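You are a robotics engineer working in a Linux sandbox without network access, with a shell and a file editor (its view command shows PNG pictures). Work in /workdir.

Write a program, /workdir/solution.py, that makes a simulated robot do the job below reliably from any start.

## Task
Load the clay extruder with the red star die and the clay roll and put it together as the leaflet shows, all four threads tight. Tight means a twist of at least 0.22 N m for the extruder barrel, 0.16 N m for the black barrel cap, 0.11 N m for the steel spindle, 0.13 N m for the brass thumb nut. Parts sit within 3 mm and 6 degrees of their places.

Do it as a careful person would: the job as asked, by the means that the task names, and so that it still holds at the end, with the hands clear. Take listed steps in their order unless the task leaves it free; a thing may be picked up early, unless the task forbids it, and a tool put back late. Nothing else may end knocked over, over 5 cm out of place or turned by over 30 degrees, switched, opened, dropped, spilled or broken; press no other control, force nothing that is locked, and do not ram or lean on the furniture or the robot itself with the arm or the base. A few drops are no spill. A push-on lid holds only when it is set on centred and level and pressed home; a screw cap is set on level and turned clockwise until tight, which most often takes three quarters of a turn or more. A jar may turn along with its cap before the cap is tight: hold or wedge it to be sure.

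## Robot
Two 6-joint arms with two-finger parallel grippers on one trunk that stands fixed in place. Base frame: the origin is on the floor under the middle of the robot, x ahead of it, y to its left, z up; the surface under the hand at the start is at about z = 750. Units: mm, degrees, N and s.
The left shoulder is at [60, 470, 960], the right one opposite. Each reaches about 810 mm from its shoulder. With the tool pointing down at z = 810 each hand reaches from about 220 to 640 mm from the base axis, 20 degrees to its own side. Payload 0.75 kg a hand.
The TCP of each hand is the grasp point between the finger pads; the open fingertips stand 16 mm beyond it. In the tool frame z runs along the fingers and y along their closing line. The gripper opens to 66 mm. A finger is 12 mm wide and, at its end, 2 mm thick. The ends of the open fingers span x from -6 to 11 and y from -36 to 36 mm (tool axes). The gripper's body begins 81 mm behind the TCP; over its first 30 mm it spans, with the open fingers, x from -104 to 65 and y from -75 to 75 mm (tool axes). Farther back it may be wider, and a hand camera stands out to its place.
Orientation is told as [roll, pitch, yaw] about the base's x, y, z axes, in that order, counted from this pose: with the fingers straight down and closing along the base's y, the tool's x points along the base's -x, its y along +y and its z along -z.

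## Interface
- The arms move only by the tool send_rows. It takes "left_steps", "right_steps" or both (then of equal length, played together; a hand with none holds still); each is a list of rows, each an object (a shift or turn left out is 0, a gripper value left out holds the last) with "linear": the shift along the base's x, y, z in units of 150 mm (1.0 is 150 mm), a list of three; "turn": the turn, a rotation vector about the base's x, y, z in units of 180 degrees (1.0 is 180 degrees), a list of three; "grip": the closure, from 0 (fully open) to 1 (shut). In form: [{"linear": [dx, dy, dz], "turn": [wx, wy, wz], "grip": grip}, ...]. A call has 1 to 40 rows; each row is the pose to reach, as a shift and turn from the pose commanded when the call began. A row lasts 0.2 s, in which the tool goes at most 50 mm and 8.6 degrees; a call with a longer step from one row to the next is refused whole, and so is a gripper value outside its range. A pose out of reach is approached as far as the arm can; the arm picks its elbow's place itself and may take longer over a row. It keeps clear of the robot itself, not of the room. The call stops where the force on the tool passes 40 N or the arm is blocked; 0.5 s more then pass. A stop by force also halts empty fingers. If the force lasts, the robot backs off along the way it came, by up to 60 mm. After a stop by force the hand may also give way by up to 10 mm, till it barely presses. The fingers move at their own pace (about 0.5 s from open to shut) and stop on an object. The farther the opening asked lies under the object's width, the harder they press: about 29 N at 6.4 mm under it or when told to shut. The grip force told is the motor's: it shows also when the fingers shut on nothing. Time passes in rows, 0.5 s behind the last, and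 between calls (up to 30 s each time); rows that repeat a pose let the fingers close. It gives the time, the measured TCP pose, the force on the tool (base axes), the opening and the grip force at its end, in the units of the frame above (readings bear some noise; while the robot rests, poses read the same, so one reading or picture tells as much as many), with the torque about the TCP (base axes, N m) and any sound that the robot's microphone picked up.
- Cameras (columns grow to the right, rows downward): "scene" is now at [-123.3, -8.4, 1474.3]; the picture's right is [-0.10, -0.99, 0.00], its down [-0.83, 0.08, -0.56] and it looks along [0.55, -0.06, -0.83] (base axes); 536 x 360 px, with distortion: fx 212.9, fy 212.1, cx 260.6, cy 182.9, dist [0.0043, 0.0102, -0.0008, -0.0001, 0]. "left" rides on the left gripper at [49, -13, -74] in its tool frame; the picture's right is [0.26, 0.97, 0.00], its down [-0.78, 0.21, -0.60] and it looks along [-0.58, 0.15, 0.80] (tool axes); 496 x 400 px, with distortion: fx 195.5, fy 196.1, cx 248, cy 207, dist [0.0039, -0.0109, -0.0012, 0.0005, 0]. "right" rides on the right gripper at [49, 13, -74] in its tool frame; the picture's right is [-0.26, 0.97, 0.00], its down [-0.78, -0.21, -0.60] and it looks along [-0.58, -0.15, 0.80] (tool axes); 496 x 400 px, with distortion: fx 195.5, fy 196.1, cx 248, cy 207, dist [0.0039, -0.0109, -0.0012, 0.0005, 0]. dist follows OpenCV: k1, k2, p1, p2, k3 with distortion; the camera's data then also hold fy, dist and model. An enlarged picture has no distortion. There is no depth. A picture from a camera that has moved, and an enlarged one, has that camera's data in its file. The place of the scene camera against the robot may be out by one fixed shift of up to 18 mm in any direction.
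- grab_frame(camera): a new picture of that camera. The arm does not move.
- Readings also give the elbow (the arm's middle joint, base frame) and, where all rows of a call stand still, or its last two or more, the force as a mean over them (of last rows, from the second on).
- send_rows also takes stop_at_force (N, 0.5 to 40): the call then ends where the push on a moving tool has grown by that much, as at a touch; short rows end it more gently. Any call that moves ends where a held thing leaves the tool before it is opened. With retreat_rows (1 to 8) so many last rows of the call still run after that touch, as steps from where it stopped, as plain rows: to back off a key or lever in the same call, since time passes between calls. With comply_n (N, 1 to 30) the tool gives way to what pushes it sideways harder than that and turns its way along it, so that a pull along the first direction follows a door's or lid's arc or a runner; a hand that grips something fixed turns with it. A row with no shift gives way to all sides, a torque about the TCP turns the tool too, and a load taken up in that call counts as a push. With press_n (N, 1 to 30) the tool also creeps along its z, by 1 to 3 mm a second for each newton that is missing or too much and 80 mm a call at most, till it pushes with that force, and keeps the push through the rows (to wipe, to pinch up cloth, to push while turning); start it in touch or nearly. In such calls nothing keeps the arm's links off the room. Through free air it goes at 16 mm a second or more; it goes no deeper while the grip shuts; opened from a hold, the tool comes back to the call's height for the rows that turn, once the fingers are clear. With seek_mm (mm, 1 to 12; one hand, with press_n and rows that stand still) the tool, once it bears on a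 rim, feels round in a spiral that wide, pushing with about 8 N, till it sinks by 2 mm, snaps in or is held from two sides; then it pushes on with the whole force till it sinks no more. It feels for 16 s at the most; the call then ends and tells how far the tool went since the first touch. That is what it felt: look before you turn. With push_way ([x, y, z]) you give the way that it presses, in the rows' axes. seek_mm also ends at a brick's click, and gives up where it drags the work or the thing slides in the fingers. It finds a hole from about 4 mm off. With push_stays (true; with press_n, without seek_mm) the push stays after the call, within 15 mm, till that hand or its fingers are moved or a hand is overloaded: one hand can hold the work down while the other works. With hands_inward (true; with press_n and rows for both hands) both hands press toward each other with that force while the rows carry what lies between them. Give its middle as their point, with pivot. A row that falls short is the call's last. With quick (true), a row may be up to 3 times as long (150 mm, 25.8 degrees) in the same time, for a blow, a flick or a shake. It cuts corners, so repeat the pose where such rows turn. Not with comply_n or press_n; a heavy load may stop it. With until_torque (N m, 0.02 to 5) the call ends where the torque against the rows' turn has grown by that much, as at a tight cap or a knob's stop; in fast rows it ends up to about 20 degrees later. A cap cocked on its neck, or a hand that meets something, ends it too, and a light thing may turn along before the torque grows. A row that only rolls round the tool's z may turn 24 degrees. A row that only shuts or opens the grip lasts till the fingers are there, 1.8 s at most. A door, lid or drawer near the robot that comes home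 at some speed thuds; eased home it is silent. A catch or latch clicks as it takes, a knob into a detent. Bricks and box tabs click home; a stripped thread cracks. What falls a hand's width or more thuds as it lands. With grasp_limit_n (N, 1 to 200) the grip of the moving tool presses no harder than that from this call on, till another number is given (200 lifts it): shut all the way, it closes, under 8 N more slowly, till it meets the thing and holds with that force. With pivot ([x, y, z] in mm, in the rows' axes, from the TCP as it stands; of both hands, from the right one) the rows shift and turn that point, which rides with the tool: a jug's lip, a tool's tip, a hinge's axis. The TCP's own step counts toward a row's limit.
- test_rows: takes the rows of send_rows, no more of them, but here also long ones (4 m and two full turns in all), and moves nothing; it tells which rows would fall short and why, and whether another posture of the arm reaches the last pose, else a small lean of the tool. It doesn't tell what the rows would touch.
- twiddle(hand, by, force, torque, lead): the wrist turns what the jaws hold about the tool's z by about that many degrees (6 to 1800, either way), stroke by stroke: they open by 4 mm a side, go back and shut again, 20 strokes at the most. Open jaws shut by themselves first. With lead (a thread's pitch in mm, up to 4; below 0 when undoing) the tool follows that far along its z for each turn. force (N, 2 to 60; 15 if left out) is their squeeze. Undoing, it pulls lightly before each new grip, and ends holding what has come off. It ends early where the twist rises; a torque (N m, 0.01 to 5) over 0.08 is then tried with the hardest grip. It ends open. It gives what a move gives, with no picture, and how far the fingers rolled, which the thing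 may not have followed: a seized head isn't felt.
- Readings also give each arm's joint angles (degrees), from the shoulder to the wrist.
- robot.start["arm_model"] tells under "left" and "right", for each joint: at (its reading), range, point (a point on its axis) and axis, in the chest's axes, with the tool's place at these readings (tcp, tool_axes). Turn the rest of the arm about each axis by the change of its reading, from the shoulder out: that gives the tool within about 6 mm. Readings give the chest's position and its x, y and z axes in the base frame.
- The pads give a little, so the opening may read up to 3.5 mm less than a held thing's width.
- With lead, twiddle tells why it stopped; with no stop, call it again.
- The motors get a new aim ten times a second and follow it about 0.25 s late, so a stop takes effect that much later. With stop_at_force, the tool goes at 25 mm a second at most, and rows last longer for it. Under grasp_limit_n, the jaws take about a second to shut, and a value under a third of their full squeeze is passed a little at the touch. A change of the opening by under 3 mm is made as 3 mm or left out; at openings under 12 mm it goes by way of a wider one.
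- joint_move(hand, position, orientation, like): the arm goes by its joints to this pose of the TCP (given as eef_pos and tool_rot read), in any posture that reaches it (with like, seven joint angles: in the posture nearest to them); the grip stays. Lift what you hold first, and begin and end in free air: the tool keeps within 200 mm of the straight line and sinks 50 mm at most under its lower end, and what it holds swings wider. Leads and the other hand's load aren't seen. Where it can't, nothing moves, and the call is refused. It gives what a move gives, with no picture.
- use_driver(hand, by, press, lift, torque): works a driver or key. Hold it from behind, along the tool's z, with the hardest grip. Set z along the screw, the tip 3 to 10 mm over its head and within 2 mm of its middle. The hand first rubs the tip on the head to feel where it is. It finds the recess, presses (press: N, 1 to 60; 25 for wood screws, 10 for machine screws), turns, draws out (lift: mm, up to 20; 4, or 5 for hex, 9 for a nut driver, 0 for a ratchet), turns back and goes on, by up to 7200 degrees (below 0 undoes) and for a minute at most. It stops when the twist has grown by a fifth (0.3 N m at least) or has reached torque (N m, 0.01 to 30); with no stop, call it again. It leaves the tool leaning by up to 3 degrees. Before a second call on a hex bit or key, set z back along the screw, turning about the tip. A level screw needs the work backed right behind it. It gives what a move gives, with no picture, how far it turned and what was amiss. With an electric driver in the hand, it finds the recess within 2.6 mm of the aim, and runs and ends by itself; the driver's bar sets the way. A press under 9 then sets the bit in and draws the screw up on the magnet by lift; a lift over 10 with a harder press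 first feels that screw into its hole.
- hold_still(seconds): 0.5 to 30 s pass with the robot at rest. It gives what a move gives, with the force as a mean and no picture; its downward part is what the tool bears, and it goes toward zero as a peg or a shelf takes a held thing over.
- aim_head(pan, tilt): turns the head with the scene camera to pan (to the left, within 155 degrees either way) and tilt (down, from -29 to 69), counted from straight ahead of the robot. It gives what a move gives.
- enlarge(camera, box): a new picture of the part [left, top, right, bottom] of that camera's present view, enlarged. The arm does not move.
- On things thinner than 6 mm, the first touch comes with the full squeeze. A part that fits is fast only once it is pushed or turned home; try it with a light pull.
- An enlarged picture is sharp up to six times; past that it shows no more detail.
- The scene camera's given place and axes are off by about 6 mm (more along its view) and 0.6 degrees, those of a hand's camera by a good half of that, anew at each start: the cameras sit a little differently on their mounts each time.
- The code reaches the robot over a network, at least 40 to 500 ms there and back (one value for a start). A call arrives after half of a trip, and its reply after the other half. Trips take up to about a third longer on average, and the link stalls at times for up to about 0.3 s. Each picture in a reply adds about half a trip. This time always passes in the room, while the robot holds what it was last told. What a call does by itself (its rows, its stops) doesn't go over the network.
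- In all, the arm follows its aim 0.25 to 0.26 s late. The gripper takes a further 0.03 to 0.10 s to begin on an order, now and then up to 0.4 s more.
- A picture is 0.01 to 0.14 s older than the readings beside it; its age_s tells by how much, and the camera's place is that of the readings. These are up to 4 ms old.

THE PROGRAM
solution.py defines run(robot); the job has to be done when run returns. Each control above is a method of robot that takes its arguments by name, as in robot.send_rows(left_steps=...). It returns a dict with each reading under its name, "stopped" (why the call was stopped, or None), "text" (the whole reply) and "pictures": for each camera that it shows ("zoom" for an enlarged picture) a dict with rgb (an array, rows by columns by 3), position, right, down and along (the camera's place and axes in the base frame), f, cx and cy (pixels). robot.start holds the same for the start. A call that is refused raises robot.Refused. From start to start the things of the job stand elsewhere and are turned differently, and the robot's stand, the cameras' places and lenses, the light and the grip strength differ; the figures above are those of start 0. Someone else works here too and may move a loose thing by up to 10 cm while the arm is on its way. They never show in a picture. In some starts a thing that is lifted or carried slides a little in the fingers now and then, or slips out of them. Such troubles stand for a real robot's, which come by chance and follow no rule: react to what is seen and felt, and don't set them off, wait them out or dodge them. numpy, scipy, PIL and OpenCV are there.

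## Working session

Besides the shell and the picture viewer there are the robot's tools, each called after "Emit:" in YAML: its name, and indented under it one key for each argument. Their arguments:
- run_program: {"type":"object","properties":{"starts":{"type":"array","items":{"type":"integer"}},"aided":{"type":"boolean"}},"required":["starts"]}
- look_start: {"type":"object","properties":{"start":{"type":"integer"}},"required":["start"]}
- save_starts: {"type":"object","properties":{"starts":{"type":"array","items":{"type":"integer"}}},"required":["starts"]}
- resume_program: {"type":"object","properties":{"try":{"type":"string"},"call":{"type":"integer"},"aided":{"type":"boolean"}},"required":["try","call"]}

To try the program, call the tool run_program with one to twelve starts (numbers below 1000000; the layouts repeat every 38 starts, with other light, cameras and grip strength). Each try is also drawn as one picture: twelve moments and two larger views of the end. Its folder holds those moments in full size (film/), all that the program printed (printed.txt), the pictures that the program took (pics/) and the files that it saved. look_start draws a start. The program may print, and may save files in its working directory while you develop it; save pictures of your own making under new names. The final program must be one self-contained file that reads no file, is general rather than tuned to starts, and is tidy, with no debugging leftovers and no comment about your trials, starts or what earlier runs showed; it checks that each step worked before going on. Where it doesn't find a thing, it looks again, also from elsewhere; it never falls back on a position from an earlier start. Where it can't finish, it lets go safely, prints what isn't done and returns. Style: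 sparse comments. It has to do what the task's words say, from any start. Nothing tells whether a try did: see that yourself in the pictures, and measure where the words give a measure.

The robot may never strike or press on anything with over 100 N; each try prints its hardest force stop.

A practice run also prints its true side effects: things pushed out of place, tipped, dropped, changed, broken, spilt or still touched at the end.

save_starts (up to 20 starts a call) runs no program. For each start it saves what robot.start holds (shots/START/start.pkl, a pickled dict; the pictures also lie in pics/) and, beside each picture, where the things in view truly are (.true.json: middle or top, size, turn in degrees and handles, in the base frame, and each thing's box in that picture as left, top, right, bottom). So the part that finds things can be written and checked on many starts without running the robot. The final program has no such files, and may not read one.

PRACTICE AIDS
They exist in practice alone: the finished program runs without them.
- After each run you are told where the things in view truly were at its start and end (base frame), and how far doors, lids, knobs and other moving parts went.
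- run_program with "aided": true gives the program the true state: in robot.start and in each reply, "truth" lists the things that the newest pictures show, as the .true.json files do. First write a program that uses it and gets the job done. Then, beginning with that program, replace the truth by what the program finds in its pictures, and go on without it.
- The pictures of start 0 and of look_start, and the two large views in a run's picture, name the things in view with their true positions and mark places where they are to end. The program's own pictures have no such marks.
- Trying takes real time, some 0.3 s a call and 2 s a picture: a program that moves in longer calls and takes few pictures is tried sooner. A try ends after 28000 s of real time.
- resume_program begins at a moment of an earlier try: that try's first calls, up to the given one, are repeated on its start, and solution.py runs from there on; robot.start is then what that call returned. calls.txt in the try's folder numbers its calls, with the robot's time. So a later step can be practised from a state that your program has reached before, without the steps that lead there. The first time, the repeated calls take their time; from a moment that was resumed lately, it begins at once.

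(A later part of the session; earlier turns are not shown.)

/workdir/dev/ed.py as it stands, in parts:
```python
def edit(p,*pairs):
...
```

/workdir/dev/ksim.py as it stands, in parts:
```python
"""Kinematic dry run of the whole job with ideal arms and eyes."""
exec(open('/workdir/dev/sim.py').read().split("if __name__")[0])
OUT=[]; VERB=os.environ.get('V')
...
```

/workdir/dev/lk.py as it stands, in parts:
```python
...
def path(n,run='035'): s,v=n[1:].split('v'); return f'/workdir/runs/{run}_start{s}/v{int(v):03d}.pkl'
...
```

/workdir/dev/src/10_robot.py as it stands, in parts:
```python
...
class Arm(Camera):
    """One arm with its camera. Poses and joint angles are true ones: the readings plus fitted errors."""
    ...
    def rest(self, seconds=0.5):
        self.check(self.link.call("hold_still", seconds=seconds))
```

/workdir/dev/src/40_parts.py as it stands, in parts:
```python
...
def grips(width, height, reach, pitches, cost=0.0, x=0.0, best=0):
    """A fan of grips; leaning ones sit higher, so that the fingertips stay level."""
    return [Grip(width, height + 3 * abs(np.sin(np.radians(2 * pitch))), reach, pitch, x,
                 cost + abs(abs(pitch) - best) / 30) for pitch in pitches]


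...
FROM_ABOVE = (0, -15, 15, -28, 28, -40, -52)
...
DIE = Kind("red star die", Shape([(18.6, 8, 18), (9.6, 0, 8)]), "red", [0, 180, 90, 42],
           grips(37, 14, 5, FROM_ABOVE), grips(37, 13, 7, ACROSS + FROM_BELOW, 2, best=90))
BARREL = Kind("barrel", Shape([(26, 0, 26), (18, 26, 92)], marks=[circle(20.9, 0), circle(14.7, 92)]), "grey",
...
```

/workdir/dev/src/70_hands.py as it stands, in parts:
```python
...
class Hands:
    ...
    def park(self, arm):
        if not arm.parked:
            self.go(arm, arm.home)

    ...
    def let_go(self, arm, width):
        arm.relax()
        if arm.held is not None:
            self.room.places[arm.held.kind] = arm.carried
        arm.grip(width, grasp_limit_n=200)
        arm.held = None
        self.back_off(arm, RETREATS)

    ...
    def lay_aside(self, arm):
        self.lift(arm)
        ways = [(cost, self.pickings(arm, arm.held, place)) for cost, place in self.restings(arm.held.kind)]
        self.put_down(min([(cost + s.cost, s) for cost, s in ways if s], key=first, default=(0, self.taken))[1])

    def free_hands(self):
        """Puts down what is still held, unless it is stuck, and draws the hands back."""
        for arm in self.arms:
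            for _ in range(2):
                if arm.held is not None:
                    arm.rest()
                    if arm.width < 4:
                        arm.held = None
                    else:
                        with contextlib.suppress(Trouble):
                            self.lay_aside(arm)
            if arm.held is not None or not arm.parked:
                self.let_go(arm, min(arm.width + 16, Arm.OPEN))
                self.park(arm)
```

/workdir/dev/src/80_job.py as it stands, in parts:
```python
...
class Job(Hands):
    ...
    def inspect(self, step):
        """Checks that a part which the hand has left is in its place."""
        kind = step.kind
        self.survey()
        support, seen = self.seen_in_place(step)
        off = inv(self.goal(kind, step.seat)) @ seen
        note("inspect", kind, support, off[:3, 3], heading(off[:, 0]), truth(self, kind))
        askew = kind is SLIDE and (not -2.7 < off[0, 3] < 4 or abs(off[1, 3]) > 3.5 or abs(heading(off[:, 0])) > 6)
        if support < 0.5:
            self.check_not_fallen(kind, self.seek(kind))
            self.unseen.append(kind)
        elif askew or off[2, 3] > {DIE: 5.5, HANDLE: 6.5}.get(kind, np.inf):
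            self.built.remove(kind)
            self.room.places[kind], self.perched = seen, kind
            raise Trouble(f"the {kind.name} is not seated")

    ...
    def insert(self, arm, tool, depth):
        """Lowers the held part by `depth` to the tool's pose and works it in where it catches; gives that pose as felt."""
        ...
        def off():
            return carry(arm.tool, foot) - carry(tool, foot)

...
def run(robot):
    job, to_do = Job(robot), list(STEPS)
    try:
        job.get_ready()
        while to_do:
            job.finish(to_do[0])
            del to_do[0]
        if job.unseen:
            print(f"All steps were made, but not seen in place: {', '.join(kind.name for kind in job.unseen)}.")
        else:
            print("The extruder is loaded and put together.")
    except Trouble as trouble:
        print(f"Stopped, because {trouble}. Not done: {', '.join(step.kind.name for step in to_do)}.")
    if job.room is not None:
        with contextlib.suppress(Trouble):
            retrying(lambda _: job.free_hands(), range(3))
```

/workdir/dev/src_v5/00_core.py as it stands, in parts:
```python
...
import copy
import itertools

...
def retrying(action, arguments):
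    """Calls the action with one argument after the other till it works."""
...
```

```bash
cd /workdir/dev; tail -12 ../runs/035_start9/log.txt | cut -c1-150; cat > /tmp/e.py <<'E'
import sys; sys.path.insert(0,'/workdir/dev')
from ed import edit
edit('40_parts.py',('grips(37, 14, 5, FROM_ABOVE), grips(','grips(37, 14, 5, FROM_ABOVE) + grips('))
edit('80_job.py',('not -2.7 < off[0, 3] < 4','not -3.3 < off[0, 3] < 4'),
('''            retrying(lambda _: job.free_hands(), range(3))''','''            job.free_hands()'''))
edit('70_hands.py',
(('    def free_hands(self):',None),'''    def free_hand(self, arm, tries):
        """Puts down what is still held, unless it is stuck, and draws the hand back."""
        for _ in range(2):
            if arm.held is not None:
                arm.rest()
                if arm.width < 4:
                    arm.held = None
                else:
                    with contextlib.suppress(Trouble):
                        self.lay_aside(arm)
        if arm.held is not None or (tries < 3 and not arm.parked):
            self.let_go(arm, min(arm.width + 16, Arm.OPEN))
        self.park(arm)

    def free_hands(self):
        for arm in self.arms:
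            retrying(functools.partial(self.free_hand, arm), range(5))
'''))
edit('00_core.py',('import itertools','import functools\nimport itertools'))
E
python3 /tmp/e.py; python3 build.py hooks.py dev.py t15.py; Q=1 ./par.sh ksim.py "range(20)"
```

```text
595|791 TROUBLE the right arm: stopped in row 4 (right hand): the arm was blocked; the commanded pose is now the measured one free_hands/let_go/back_o
   # 598 send_rows stopped: stopped in row 5 (right hand): the force on the tool passed its limit at 40 N (the readings are from after the stop); the 
598|794 TROUBLE the right arm: stopped in row 5 (right hand): the force on the tool passed its limit at 40 N (the readings are from after the stop); t
   # 601 send_rows stopped: stopped in row 4 (right hand): the arm was blocked; the commanded pose is now the measured one
601|798 TROUBLE the right arm: stopped in row 4 (right hand): the arm was blocked; the commanded pose is now the measured one free_hands/let_go/back_o
   # 604 send_rows stopped: stopped in row 5 (right hand): the force on the tool passed its limit at 40 N (the readings are from after the stop); the 
604|802 TROUBLE the right arm: stopped in row 5 (right hand): the force on the tool passed its limit at 40 N (the readings are from after the stop); t
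   # 607 send_rows stopped: stopped in row 5 (right hand): the arm was blocked; the commanded pose is now the measured one
607|805 TROUBLE the right arm: stopped in row 5 (right hand): the arm was blocked; the commanded pose is now the measured one free_hands/let_go/back_o
   # 610 joint_move stopped: stopped (right hand): the arm was blocked; the commanded pose is now the measured one
610|809 TROUBLE the right arm: stopped (right hand): the arm was blocked; the commanded pose is now the measured one free_hands/park/go/swing/check Tr
622|814 END unseen T(0,0) z62-155 yaw122 tilt0 T(-93,-132) z-3-31 yaw100 tilt90 T(-190,249) z0-24 yaw-102 tilt0 T(-212,-278) z0-40 yaw-152 tilt0 T(-41
0 (500,30,y-90) sw66 30s
1 (550,-20,y-90) sw61 21s
2 (500,-70,y-90) sw62 21s
3 (500,130,y-90) sw67 31s
4 (500,30,y-90) sw72 30s
5 (550,30,y-90) sw56 20s
6 (500,30,y-90) sw74 31s
7 (477,-37,y77) sw63 27s
8 (550,80,y-90) sw67 27s
9 (550,80,y-90) rol:r-60(9) <see roll 0.23@measure_hold81> sw61 45s
10 (500,-70,y-90) rol:l-60(7) <see roll 0.23@measure_hold81> sw69 33s
11 (442,-337,y-169) sw72 68s
12 (550,18,y-74) sw64 28s
13 (514,102,y-73) sw76 50s
14 (500,30,y-90) sw67 28s
15 (550,80,y-90) sw62 25s
16 (600,30,y-90) rol:l-60(7) <see roll 0.23@measure_hold81> sw72 32s
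17 (500,80,y-90) sw69 29s
18 (550,-20,y-90) sw61 21s
19 (550,-20,y-90) sw58 18s
```

```bash
cd /workdir; ls; ls dev | head -80; cp -r dev/src dev/src_v6; wc -l solution.py dev/src/*
```

```text
dev
pics
runs
shots
solution.py
start0
an4.py
base0.py
bench.py
build.py
crops.py
det.py
dev.py
dims.py
ds.py
dv.py
ed.py
exp.py
exp2.py
exp3.py
fit0.py
hooks.py
kin.py
ksim.py
last.sh
lib.py
lk.py
loc0.py
looks_0.pkl
looks_1.pkl
low.py
meas.py
mkb.py
mont.py
ortho0.py
par.sh
pic.sh
rl.py
rls.py
s000.pkl
s001.pkl
s002.pkl
s003.pkl
s004.pkl
s005.pkl
s006.pkl
s007.pkl
s008.pkl
s009.pkl
s010.pkl
s011.pkl
s012.pkl
s013.pkl
s014.pkl
s015.pkl
s016.pkl
s017.pkl
s018.pkl
sim.py
sq.py
src
src_v1
src_v2
src_v3
src_v4_before
src_v5
sup.py
t1.py
t10.py
t11.py
t12.py
t13.py
t14.py
t15.py
t2.py
t3.py
t4.py
t5.py
t6.py
t7.py
t8.py
t9.py
v000_survey.jpg
v001_survey.jpg
v002_survey.jpg
v003_survey.jpg
  2334 solution.py
   161 dev/src/00_core.py
   313 dev/src/10_robot.py
   184 dev/src/20_board.py
   264 dev/src/30_shapes.py
    99 dev/src/40_parts.py
   175 dev/src/50_room.py
   148 dev/src/60_survey.py
   405 dev/src/70_hands.py
   473 dev/src/80_job.py
  4556 total
```

```bash
cd /workdir/dev; cat src/70_hands.py
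```

```text
# ---------------------------------------------------------------- looking, reaching and gripping

RETREATS = ((20, 45, 0), (35, 30, 0), (45, 0, 0), (5, 50, 0), (25, 15, 0), (10, 20, 50), (5, 0, 70), (0, 30, 0), (15, 0, 0))
LIFTS = ((50, 0, 0), (45, 20, 0), (30, 0, 0), (25, 35, 0), (12, 0, 100))


def awkwardness(q):
    """What a posture costs; infinite where the arm cannot hold it."""
    with np.errstate(invalid="ignore", divide="ignore"):
        cost = (np.abs(q[..., 3]) / 120 + np.abs(q[..., 5]) / 240 + 25 / np.abs(q[..., 4]) + 20 / (q[..., 2] - 12)
                + 0.22 * np.maximum(39 - q[..., 2], 0) + 2 * ~within_limits(q, 9))
        return np.where(within_limits(q) & (np.abs(q[..., 4]) > 7) & (q[..., 2] > 23), cost, np.inf)


def nearest_turn(tools, T):
    return tools[np.einsum("nij,ij->n", tools[:, :3, :3], T[:3, :3]).argmax()]


def raised_by(tools, height, back=0.0):
    """Tool poses drawn back along the fingers and lifted within the plane between them."""
    closing = tools[..., :3, 1]
    moved = tools.copy()
    moved[..., :3, 3] += height * unit(UP - closing * closing[..., 2:]) - back * tools[..., :3, 2]
    return moved


class Stance:
    """Tool poses that an arm can take one after the other, with the postures for them."""

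    def __init__(self, arm, grip, cost, tools, joints):
        self.arm, self.grip, self.cost, self.tools, self.joints = arm, grip, cost, tools, joints


class Hands:
    """What both arms do with the things in the room."""

    def __init__(self, robot):
        self.link = Link(robot)
        self.head = Head(self.link)
        self.arms = Arm(self.link, "left"), Arm(self.link, "right")
        self.board = self.room = self.taken = self.perched = None
        self.built = []

    # ------------------------------------------------------------ getting ready

    def get_ready(self):
        retrying(self.start, (50, 56, 44, 50))

    def start(self, tilt):
        for arm in self.arms:
            if self.room is None:
                arm.swing(arm.home)
            else:
                self.park(arm)
        self.link.call("aim_head", pan=0, tilt=tilt)
        self.head.correction = np.eye(4)
        self.board = Board(self.head)
        self.room, self.built = Room(self.board.frame, self.arms), []
        self.survey(self.board.tiles)
        for arm in self.arms:
            self.calibrate(arm)
            self.park(arm)

    def over_board(self, arm, reach, swing, z, tilt=0, lean=0, roll=0):
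        """Takes the hand over the board if it can get there."""
        swing += (arm.side * -self.board.frame[1, 3]) / 12
        out = pose(shoulder(arm.side) * [1, 1, 0], (0, 0, -arm.side * swing))
        tool = out @ shift(reach, 0, z) @ spin(1, tilt) @ spin(0, arm.side * lean) @ TOOL_DOWN @ spin(2, arm.side * roll)
        q = np.clip(arm.postures(tool)[0], JOINT_LOW + 8, JOINT_HIGH - 8)
        free = np.isfinite(q).all() and self.room.arm_gaps(arm, q, arm.width, self.room.obstacles(arm))[0] > 14
        if free:
            self.go(arm, q)
            arm.rest()
        return free

    def calibrate(self, arm):
        """The hand's camera finds itself over the board from many postures."""
        arm.sightings = []
        for lookout in ((400, 35, 950, 0, 0, 0), (480, 50, 940, -25, 0, 70), (430, 25, 930, 10, 15, -80),
                        (500, 45, 960, 0, -15, 150), (620, 55, 940, -40, 0, -150), (520, 30, 920, -15, 25, 30),
                        (450, 55, 930, -10, -25, -40), (500, 45, 915, 0, 0, -130), (600, 50, 930, -40, -10, 110),
                        (560, 45, 950, -55, 0, 175), (540, 35, 940, -35, 0, 0), (470, 45, 950, -20, 10, -10)):
            if self.over_board(arm, *lookout):
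                found = self.board.locate(arm.wide(), len(arm.sightings) < 3)
                note("cal", arm.name, None if found is None else np.r_[turn_between(arm.camera_now(), found[0]), found[0][:3, 3] - arm.camera_now()[:3, 3]])
                if found is not None:
                    arm.learn(*found)
        if len(arm.sightings) < 5:
            raise Trouble(f"the {arm.name} camera cannot find itself over the board")

    # ------------------------------------------------------------ finding things

    def surveyor(self, tiles):
        view = top_view(tiles, self.board.frame)
        return Survey(self.room, view, self.board.colour(view))

    def move_assembly(self, change):
        for kind in self.built:
            self.room.places[kind] = change @ self.room.places[kind]

    def survey(self, tiles=None):
        """Finds the stand and the loose things with the scene camera."""
        if tiles is None:
            self.make_way(self.head)
            tiles = self.board.tiles_of(self.head)
        survey, places = self.surveyor(tiles), self.room.places
        if not self.built:
            survey.find_leaflet()
            score, stand = survey.find(STAND)
            note("survey", STAND, score, stand)
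            if score < 0.4:
                raise Trouble("the stand is not to be seen")
            places[STAND], self.built = stand, [STAND]
        else:
            survey.screens += [(kind.shape, places[kind]) for kind in self.built[1:]]
            score, stand = survey.judge(STAND, places[STAND])
            del survey.screens[len(self.room.fixed):]
            if score < 0.45:
                score, stand = survey.find(STAND)
            note("survey", STAND, score, stand)
            if score > 0.4:
                moved = inv(places[STAND]) @ stand
                self.move_assembly(places[STAND] @ shift(*moved[:2, 3]) @ spin(2, heading(moved[:, 0])) @ inv(places[STAND]))
        kept = {kind: T for kind, T in places.items() if kind in self.built or kind is self.perched}
        for kind, T in kept.items():
            survey.explain(kind.shape, T)
        self.room.places = {**kept, **survey.find_all([kind for kind in LOOSE if kind not in kept], 0.3)}
        return survey

    def seek(self, kind):
        """(score, pose) of a thing sought all over the table and on the stand, at last through the hands' cameras."""
        best = (0.0, None)
        for camera, swing in [(self.head, None)] + list(itertools.product(self.arms, (25, 55))):
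            if best[0] > 0.6:
                break
            if swing is not None:
                self.make_way(camera)
                if not self.over_board(camera, 350, swing, 1010):
                    continue
            survey = self.surveyor(self.board.tiles_of(camera, wide=True))
            survey.screens.append((STAND.shape, self.room.places[STAND]))
            for shape, T in self.room.things([kind, STAND]):
                survey.explain(shape, T)
            best = max(best, survey.find(kind), key=first)
            note("seek", kind, best[0])
        return best

    def screens(self, arm, but=(), tool=None):
        tool = arm.tool if tool is None else tool
        solids = finger_screens(tool, arm.width) + self.room.things(but)
        if arm.held is not None and arm.held.kind not in but:
            solids.append((arm.held.kind.shape, tool @ inv(arm.held.tool)))
        return solids

    def look(self, camera, kind, places, span, focus=None):
        """An enlarged picture that takes in a thing, or a part of it, within span of these places."""
        points = np.concatenate([carry(T, kind.shape.corners if focus is None else focus) for T in places])
        points = np.concatenate([points + span * way for way in np.r_[np.eye(3), -np.eye(3)[:2]]])
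        if camera is self.head:
            return Look(camera.close_up(points) or camera.wide(), self.room.things([kind]))
        camera.rest()
        view, screens = camera.close_up(points) or camera.wide(), self.screens(camera, [kind])
        if camera.held is not None and camera.held.kind is kind:
            return Look(view, screens, view.pose[:3, 2], camera.tool[:3, :3])
        return Look(view, screens)

    def viewpoint(self, arm, kind, focus, near):
        """Goes to a posture close to the given one from which the hand's camera sees that part of the thing."""
        T = self.room.places[kind]
        middle = carry(T, focus.mean(0))
        edges = kind.shape.edges[:, :3]
        edges = carry(T, edges[((edges >= focus.min(0)) & (edges <= focus.max(0))).all(1)][::3])
        facing = heading(arm.tool_at(near)[:3, 2] + 0.1 * unit(middle - shoulder(arm.side)))
        tools = []
        for turn, down, aside, low, distance in itertools.product(
                (0, -25, 25), (25, 40, 55), (0, -30, 30), (0, 15, 28), (105, 140, 190)):
            sight = spin(2, facing + turn)[:3, :3] @ spin(1, down)[:3, 0]
            level = spin(2, facing + turn + aside) @ spin(1, down - low - 53) @ TOOL_DOWN
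            tools.append(pose(middle - sight * distance - level[:3, :3] @ arm.mount[:3, 3]) @ level)
        tools = np.array(tools)
        q = arm.postures(tools)
        cost = awkwardness(q) + np.nan_to_num(np.abs(q - near) @ [2, 2, 2, 1, 1, 1]) / 100
        cost += norm(tools[:, :3, 3] - middle)[:, None] / 60
        solids, lens, best = self.room.obstacles(arm), copy.copy(arm.lens), (np.inf, None)
        for index in zip(*np.unravel_index(np.argsort(cost, axis=None), cost.shape)):
            if cost[index] >= best[0]:
                break
            tool = tools[index[0]]
            lens.pose = tool @ arm.mount
            if lens.margin(lens.project(middle)) < 45:
                continue
            total = cost[index] + 8 * (1 - in_sight(lens, edges, self.screens(arm, [kind], tool)).mean())
            if total < best[0] and self.room.arm_gaps(arm, q[index], arm.width, solids, arm.load())[0] > 8:
                total += 0 if self.room.passable(arm, near, q[index], [near, q[index]], 10) else 4
                best = min(best, (total, q[index]), key=first)
        if best[1] is None:
            raise Trouble(f"no place from which to look at the {kind.name}")
        arm.trail.append(near)
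        self.go(arm, best[1])

    def refit(self, look, kind, place):
        """(support, pose) of a thing thought to lie there; where it fits badly, other ways of lying are tried."""
        shape, middle = kind.shape, carry(place, kind.shape.middle)
        flat = self.room.over_edge(middle, shape.radius + 5) is None and kind is not self.perched
        tilt = 0.3 if flat and abs(place[2, 2]) > 0.99 else 5
        guesses = [nudged(place, turn=(0, 0, yaw), about=middle) for yaw in (0, -3, 3, -6, 6, -10, 10)]
        best = look.find(shape, guesses[:1] if kind.upright(place) else guesses, 12, (tilt, tilt, 4, 5, 5, 0.8 if flat else 3))
        if best[0] > 0.85 or kind is self.perched:
            return best
        guesses = kind.lyings(middle, kind.rests)
        guesses += self.room.tipped(guesses, middle, shape.radius + 5, (-9, 8, 16, 25, 35, 46))
        guesses = [shift(z=-self.room.clearance(shape, T)[0]) @ T for T in guesses]
        support, seen = look.find(shape, guesses, 15, (5, 5, 5, 5, 5, 1 if flat else 2))
        return max(best, (support - 0.1, seen), key=first)

    def sight(self, arm, kind):
        """Finds a loose thing anew with the hand's camera; tells whether it is where it was thought to be."""
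        place, middle, rival = self.room.places.pop(kind), kind.shape.middle, LOOKALIKES.get(kind)
        look = self.look(arm, kind, [place], 14)
        support, seen = self.refit(look, kind, place)
        if rival is not None and rival not in self.built:
            rival_support, rival_seen = self.refit(look, rival, place)
            if rival_support > max(support + 0.04, 0.6):
                if rival in self.room.places:
                    self.room.places[kind] = self.room.places[rival]
                self.room.places[rival] = rival_seen
                raise Trouble(f"that is the {rival.name}, not the {kind.name}")
        if support < 0.5:
            self.perched = None
            raise Trouble(f"the {kind.name} is not where it was")
        self.room.places[kind] = seen
        return norm(carry(seen, middle) - carry(place, middle)) < 8 and angle_between(seen[:3, 2], place[:3, 2]) < 5

    # ------------------------------------------------------------ moving

    def stance(self, arm, grip, paths, solids, extra=0.0):
        """The best of these paths of tool poses, or None."""
        q = np.moveaxis(arm.postures(paths), 2, 1)
        cost = awkwardness(q).max(-1) + np.reshape(extra, (-1, 1))
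        with np.errstate(invalid="ignore"):
            cost[~(np.abs(np.diff(q, axis=2)).max((2, 3)) < 55)] = np.inf
        best = None
        for index in zip(*np.unravel_index(np.argsort(cost, axis=None), cost.shape)):
            if cost[index] >= (np.inf if best is None else best.cost):
                break
            gap = self.room.arm_gaps(arm, q[index], grip.opening, solids).min()
            total = cost[index] + 0.5 * max(3 - gap, 0) + 3 * max(-gap, 0)
            if gap > (-6 if grip is arm.held else -3) and (best is None or total < best.cost):
                best = Stance(arm, grip, total, paths[index[0]], q[index])
        return best

    def go(self, arm, q):
        for stop in self.room.route(arm, q):
            arm.trail.append(arm.joints)
            arm.swing(stop)

    def park(self, arm):
        if not arm.parked:
            self.go(arm, arm.home)

    def make_way(self, camera):
        for arm in self.arms:
            if arm is not camera:
                self.park(arm)

    def back_off(self, arm, moves):
        """Draws the hand away by the freest of a few moves, each (up, back, level back); tells how far it fell short."""
        solids, tool, ways = self.room.obstacles(arm), arm.tool, []
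        for rank, (height, back, level) in enumerate(moves):
            goal = nudged(raised_by(tool, height, back), -level * unit(tool[:3, 2] * [1, 1, 0]))
            try:
                path = np.array(arm.line_path(goal, arm.joints, 8))
            except Trouble:
                continue
            gaps = self.room.arm_gaps(arm, path, arm.width, solids, arm.load())
            ways.append((rank / 2 - 2 * min(gaps.min(), 0) - 0.8 * min(gaps[-1], 12) + min(awkwardness(path).max(), 20) / 2, path))
        if not ways:
            return 0.0
        path = min(ways, key=first)[1]
        arm.follow(path)
        return norm((arm.tool_at(path[-1]) - arm.tool)[:3, 3])

    # ------------------------------------------------------------ taking and leaving

    def pickings(self, arm, grip, place):
        """How the arm can come to this grip on a thing at that place, or None."""
        kind = grip.kind
        tools = place @ kind.turns @ grip.tool
        paths = np.stack([raised_by(tools, 20, 40), raised_by(tools, 12), tools], 1)
        solids = self.room.obstacles(arm, [kind], parked=True) + [(kind.shape, place)]
        return self.stance(arm, grip, paths, solids, angle_between(tools[:, :3, 2], -UP) / 60)

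    def pick(self, stance):
        arm, grip, kind = stance.arm, stance.grip, stance.grip.kind
        self.make_way(arm)
        arm.grip(grip.opening)
        self.go(arm, stance.joints[0])
        if not self.sight(arm, kind):
            stance = self.pickings(arm, grip, self.room.places[kind])
            if stance is None:
                raise Trouble(f"the {kind.name} needs another grip")
            self.go(arm, stance.joints[0])
            self.sight(arm, kind)
        turns = spin(2, np.arange(0, 360, kind.period or 1))
        tool = nearest_turn(self.room.places[kind] @ turns @ grip.tool, stance.tools[-1])
        arm.line(raised_by(tool, 18))
        arm.settle(raised_by(tool, 12), 1.5)
        arm.line(raised_by(tool, 2), 5)
        arm.settle(tool, 1.2, upright=0.6)
        arm.grip(0, grasp_limit_n=kind.squeeze)
        note("shut", arm.width, arm.reading("gripper_force"))
        if not -6 < arm.width - grip.width < 2.5:
            raise Trouble(f"the fingers missed the {kind.name}")
        arm.held, self.taken, self.perched = grip.measured(arm.tool, tool @ inv(grip.tool)), stance, None
        del self.room.places[kind]
        self.lift(arm)
        self.check_hold(arm)

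    def lift(self, arm):
        short = self.back_off(arm, LIFTS)
        note("lift", short)
        if short > 18:
            self.let_go(arm, arm.held.opening)
            raise Trouble("what the hand took does not come free")

    def measure_hold(self, arm, doubt=0.1):
        """Sees how the thing sits in the fingers; tells whether it could. A large slip has to be seen more clearly."""
        kind, best = arm.held.kind, (0.0, None)
        slight = [(angle, 0) for angle in (0, -4, 4, -9, 9)]
        large = [*itertools.product((0, -4, 4), (0, -4, 4, -8, 8)), *itertools.product(range(-60, 61, 5), [0])]
        for slips, span, handicap in ((slight, 5, 0.0), (large, 14, doubt)):
            if best[0] < 0.8:
                tool, along = arm.tool, arm.camera_now()[:3, 2]
                guesses = [nudged(arm.carried, depth * along, angle * tool[:3, 1], tool[:3, 3]) for angle, depth in slips]
                support, place = self.look(arm, kind, guesses, span).find(kind.shape, guesses, span, (2.5, 5, 2.5, 2.5, 1.2, 2.5))
                best = max(best, (support - handicap, arm.held.measured(arm.tool, place)), key=first)
        if best[0] > 0.52:
            arm.held = best[1]
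        return best[0] > 0.52

    def check_hold(self, arm):
        arm.rest()
        if not (arm.held.fits(arm.width) and self.measure_hold(arm)):
            raise Trouble(f"the {arm.held.kind.name} is not in the fingers as it should be")

    def let_go(self, arm, width):
        arm.relax()
        if arm.held is not None:
            self.room.places[arm.held.kind] = arm.carried
        arm.grip(width, grasp_limit_n=200)
        arm.held = None
        self.back_off(arm, RETREATS)

    def restings(self, kind):
        """(cost, pose) for the ways in which a thing can rest at free spots that are handy for both arms."""
        spots = carry(self.board.frame, plane_grid(BOARD_HALF - 35, 25.0, 12.0).reshape(-1, 3))
        room = self.room.gaps(spots[:, None], 0.0, self.room.fixed + self.room.things([kind]), 120.0) - kind.shape.radius
        reach = np.maximum(*(norm((spots - shoulder(arm.side))[:, :2]) for arm in self.arms))
        cost = np.where(room > 5, reach - 3 * np.minimum(room, 45), np.inf)
        for _ in range(7):
            if np.isfinite(cost).any():
                spot = spots[cost.argmin()]
                cost[norm(spots - spot) < 60] = np.inf
                for rank, rest in enumerate(kind.rests):
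                    for yaw in [0] if kind.upright(rest) else range(0, kind.period or 360, 30):
                        yield 2.0 * rank, pose(spot - [0, 0, 12], (0, 0, yaw)) @ rest

    def put_down(self, stance):
        arm = stance.arm
        self.go(arm, arm.posture_near(nudged(stance.tools[-1], (0, 0, 35)), stance.joints[-1]))
        self.measure_hold(arm)
        turns = spin(2, np.arange(0, 360, arm.held.kind.period or 1))
        tool = nearest_turn(stance.tools[-1] @ inv(stance.grip.tool) @ turns @ arm.held.tool, stance.tools[-1])
        arm.line(nudged(tool, (0, 0, 12)), 8)
        arm.settle(nudged(tool, (0, 0, 8)), 2.0)
        for depth in (1.5, 2.5, 4):
            arm.line(nudged(tool, (0, 0, -depth)), 3)
            if arm.tool[2, 3] < tool[2, 3] + 1:
                break
        self.let_go(arm, stance.grip.opening)

    def lay_aside(self, arm):
        self.lift(arm)
        ways = [(cost, self.pickings(arm, arm.held, place)) for cost, place in self.restings(arm.held.kind)]
        self.put_down(min([(cost + s.cost, s) for cost, s in ways if s], key=first, default=(0, self.taken))[1])

    def free_hand(self, arm, tries):
        """Puts down what is still held, unless it is stuck, and draws the hand back."""
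        for _ in range(2):
            if arm.held is not None:
                arm.rest()
                if arm.width < 4:
                    arm.held = None
                else:
                    with contextlib.suppress(Trouble):
                        self.lay_aside(arm)
        if arm.held is not None or (tries < 3 and not arm.parked):
            self.let_go(arm, min(arm.width + 16, Arm.OPEN))
        self.park(arm)

    def free_hands(self):
        for arm in self.arms:
            retrying(functools.partial(self.free_hand, arm), range(5))
```

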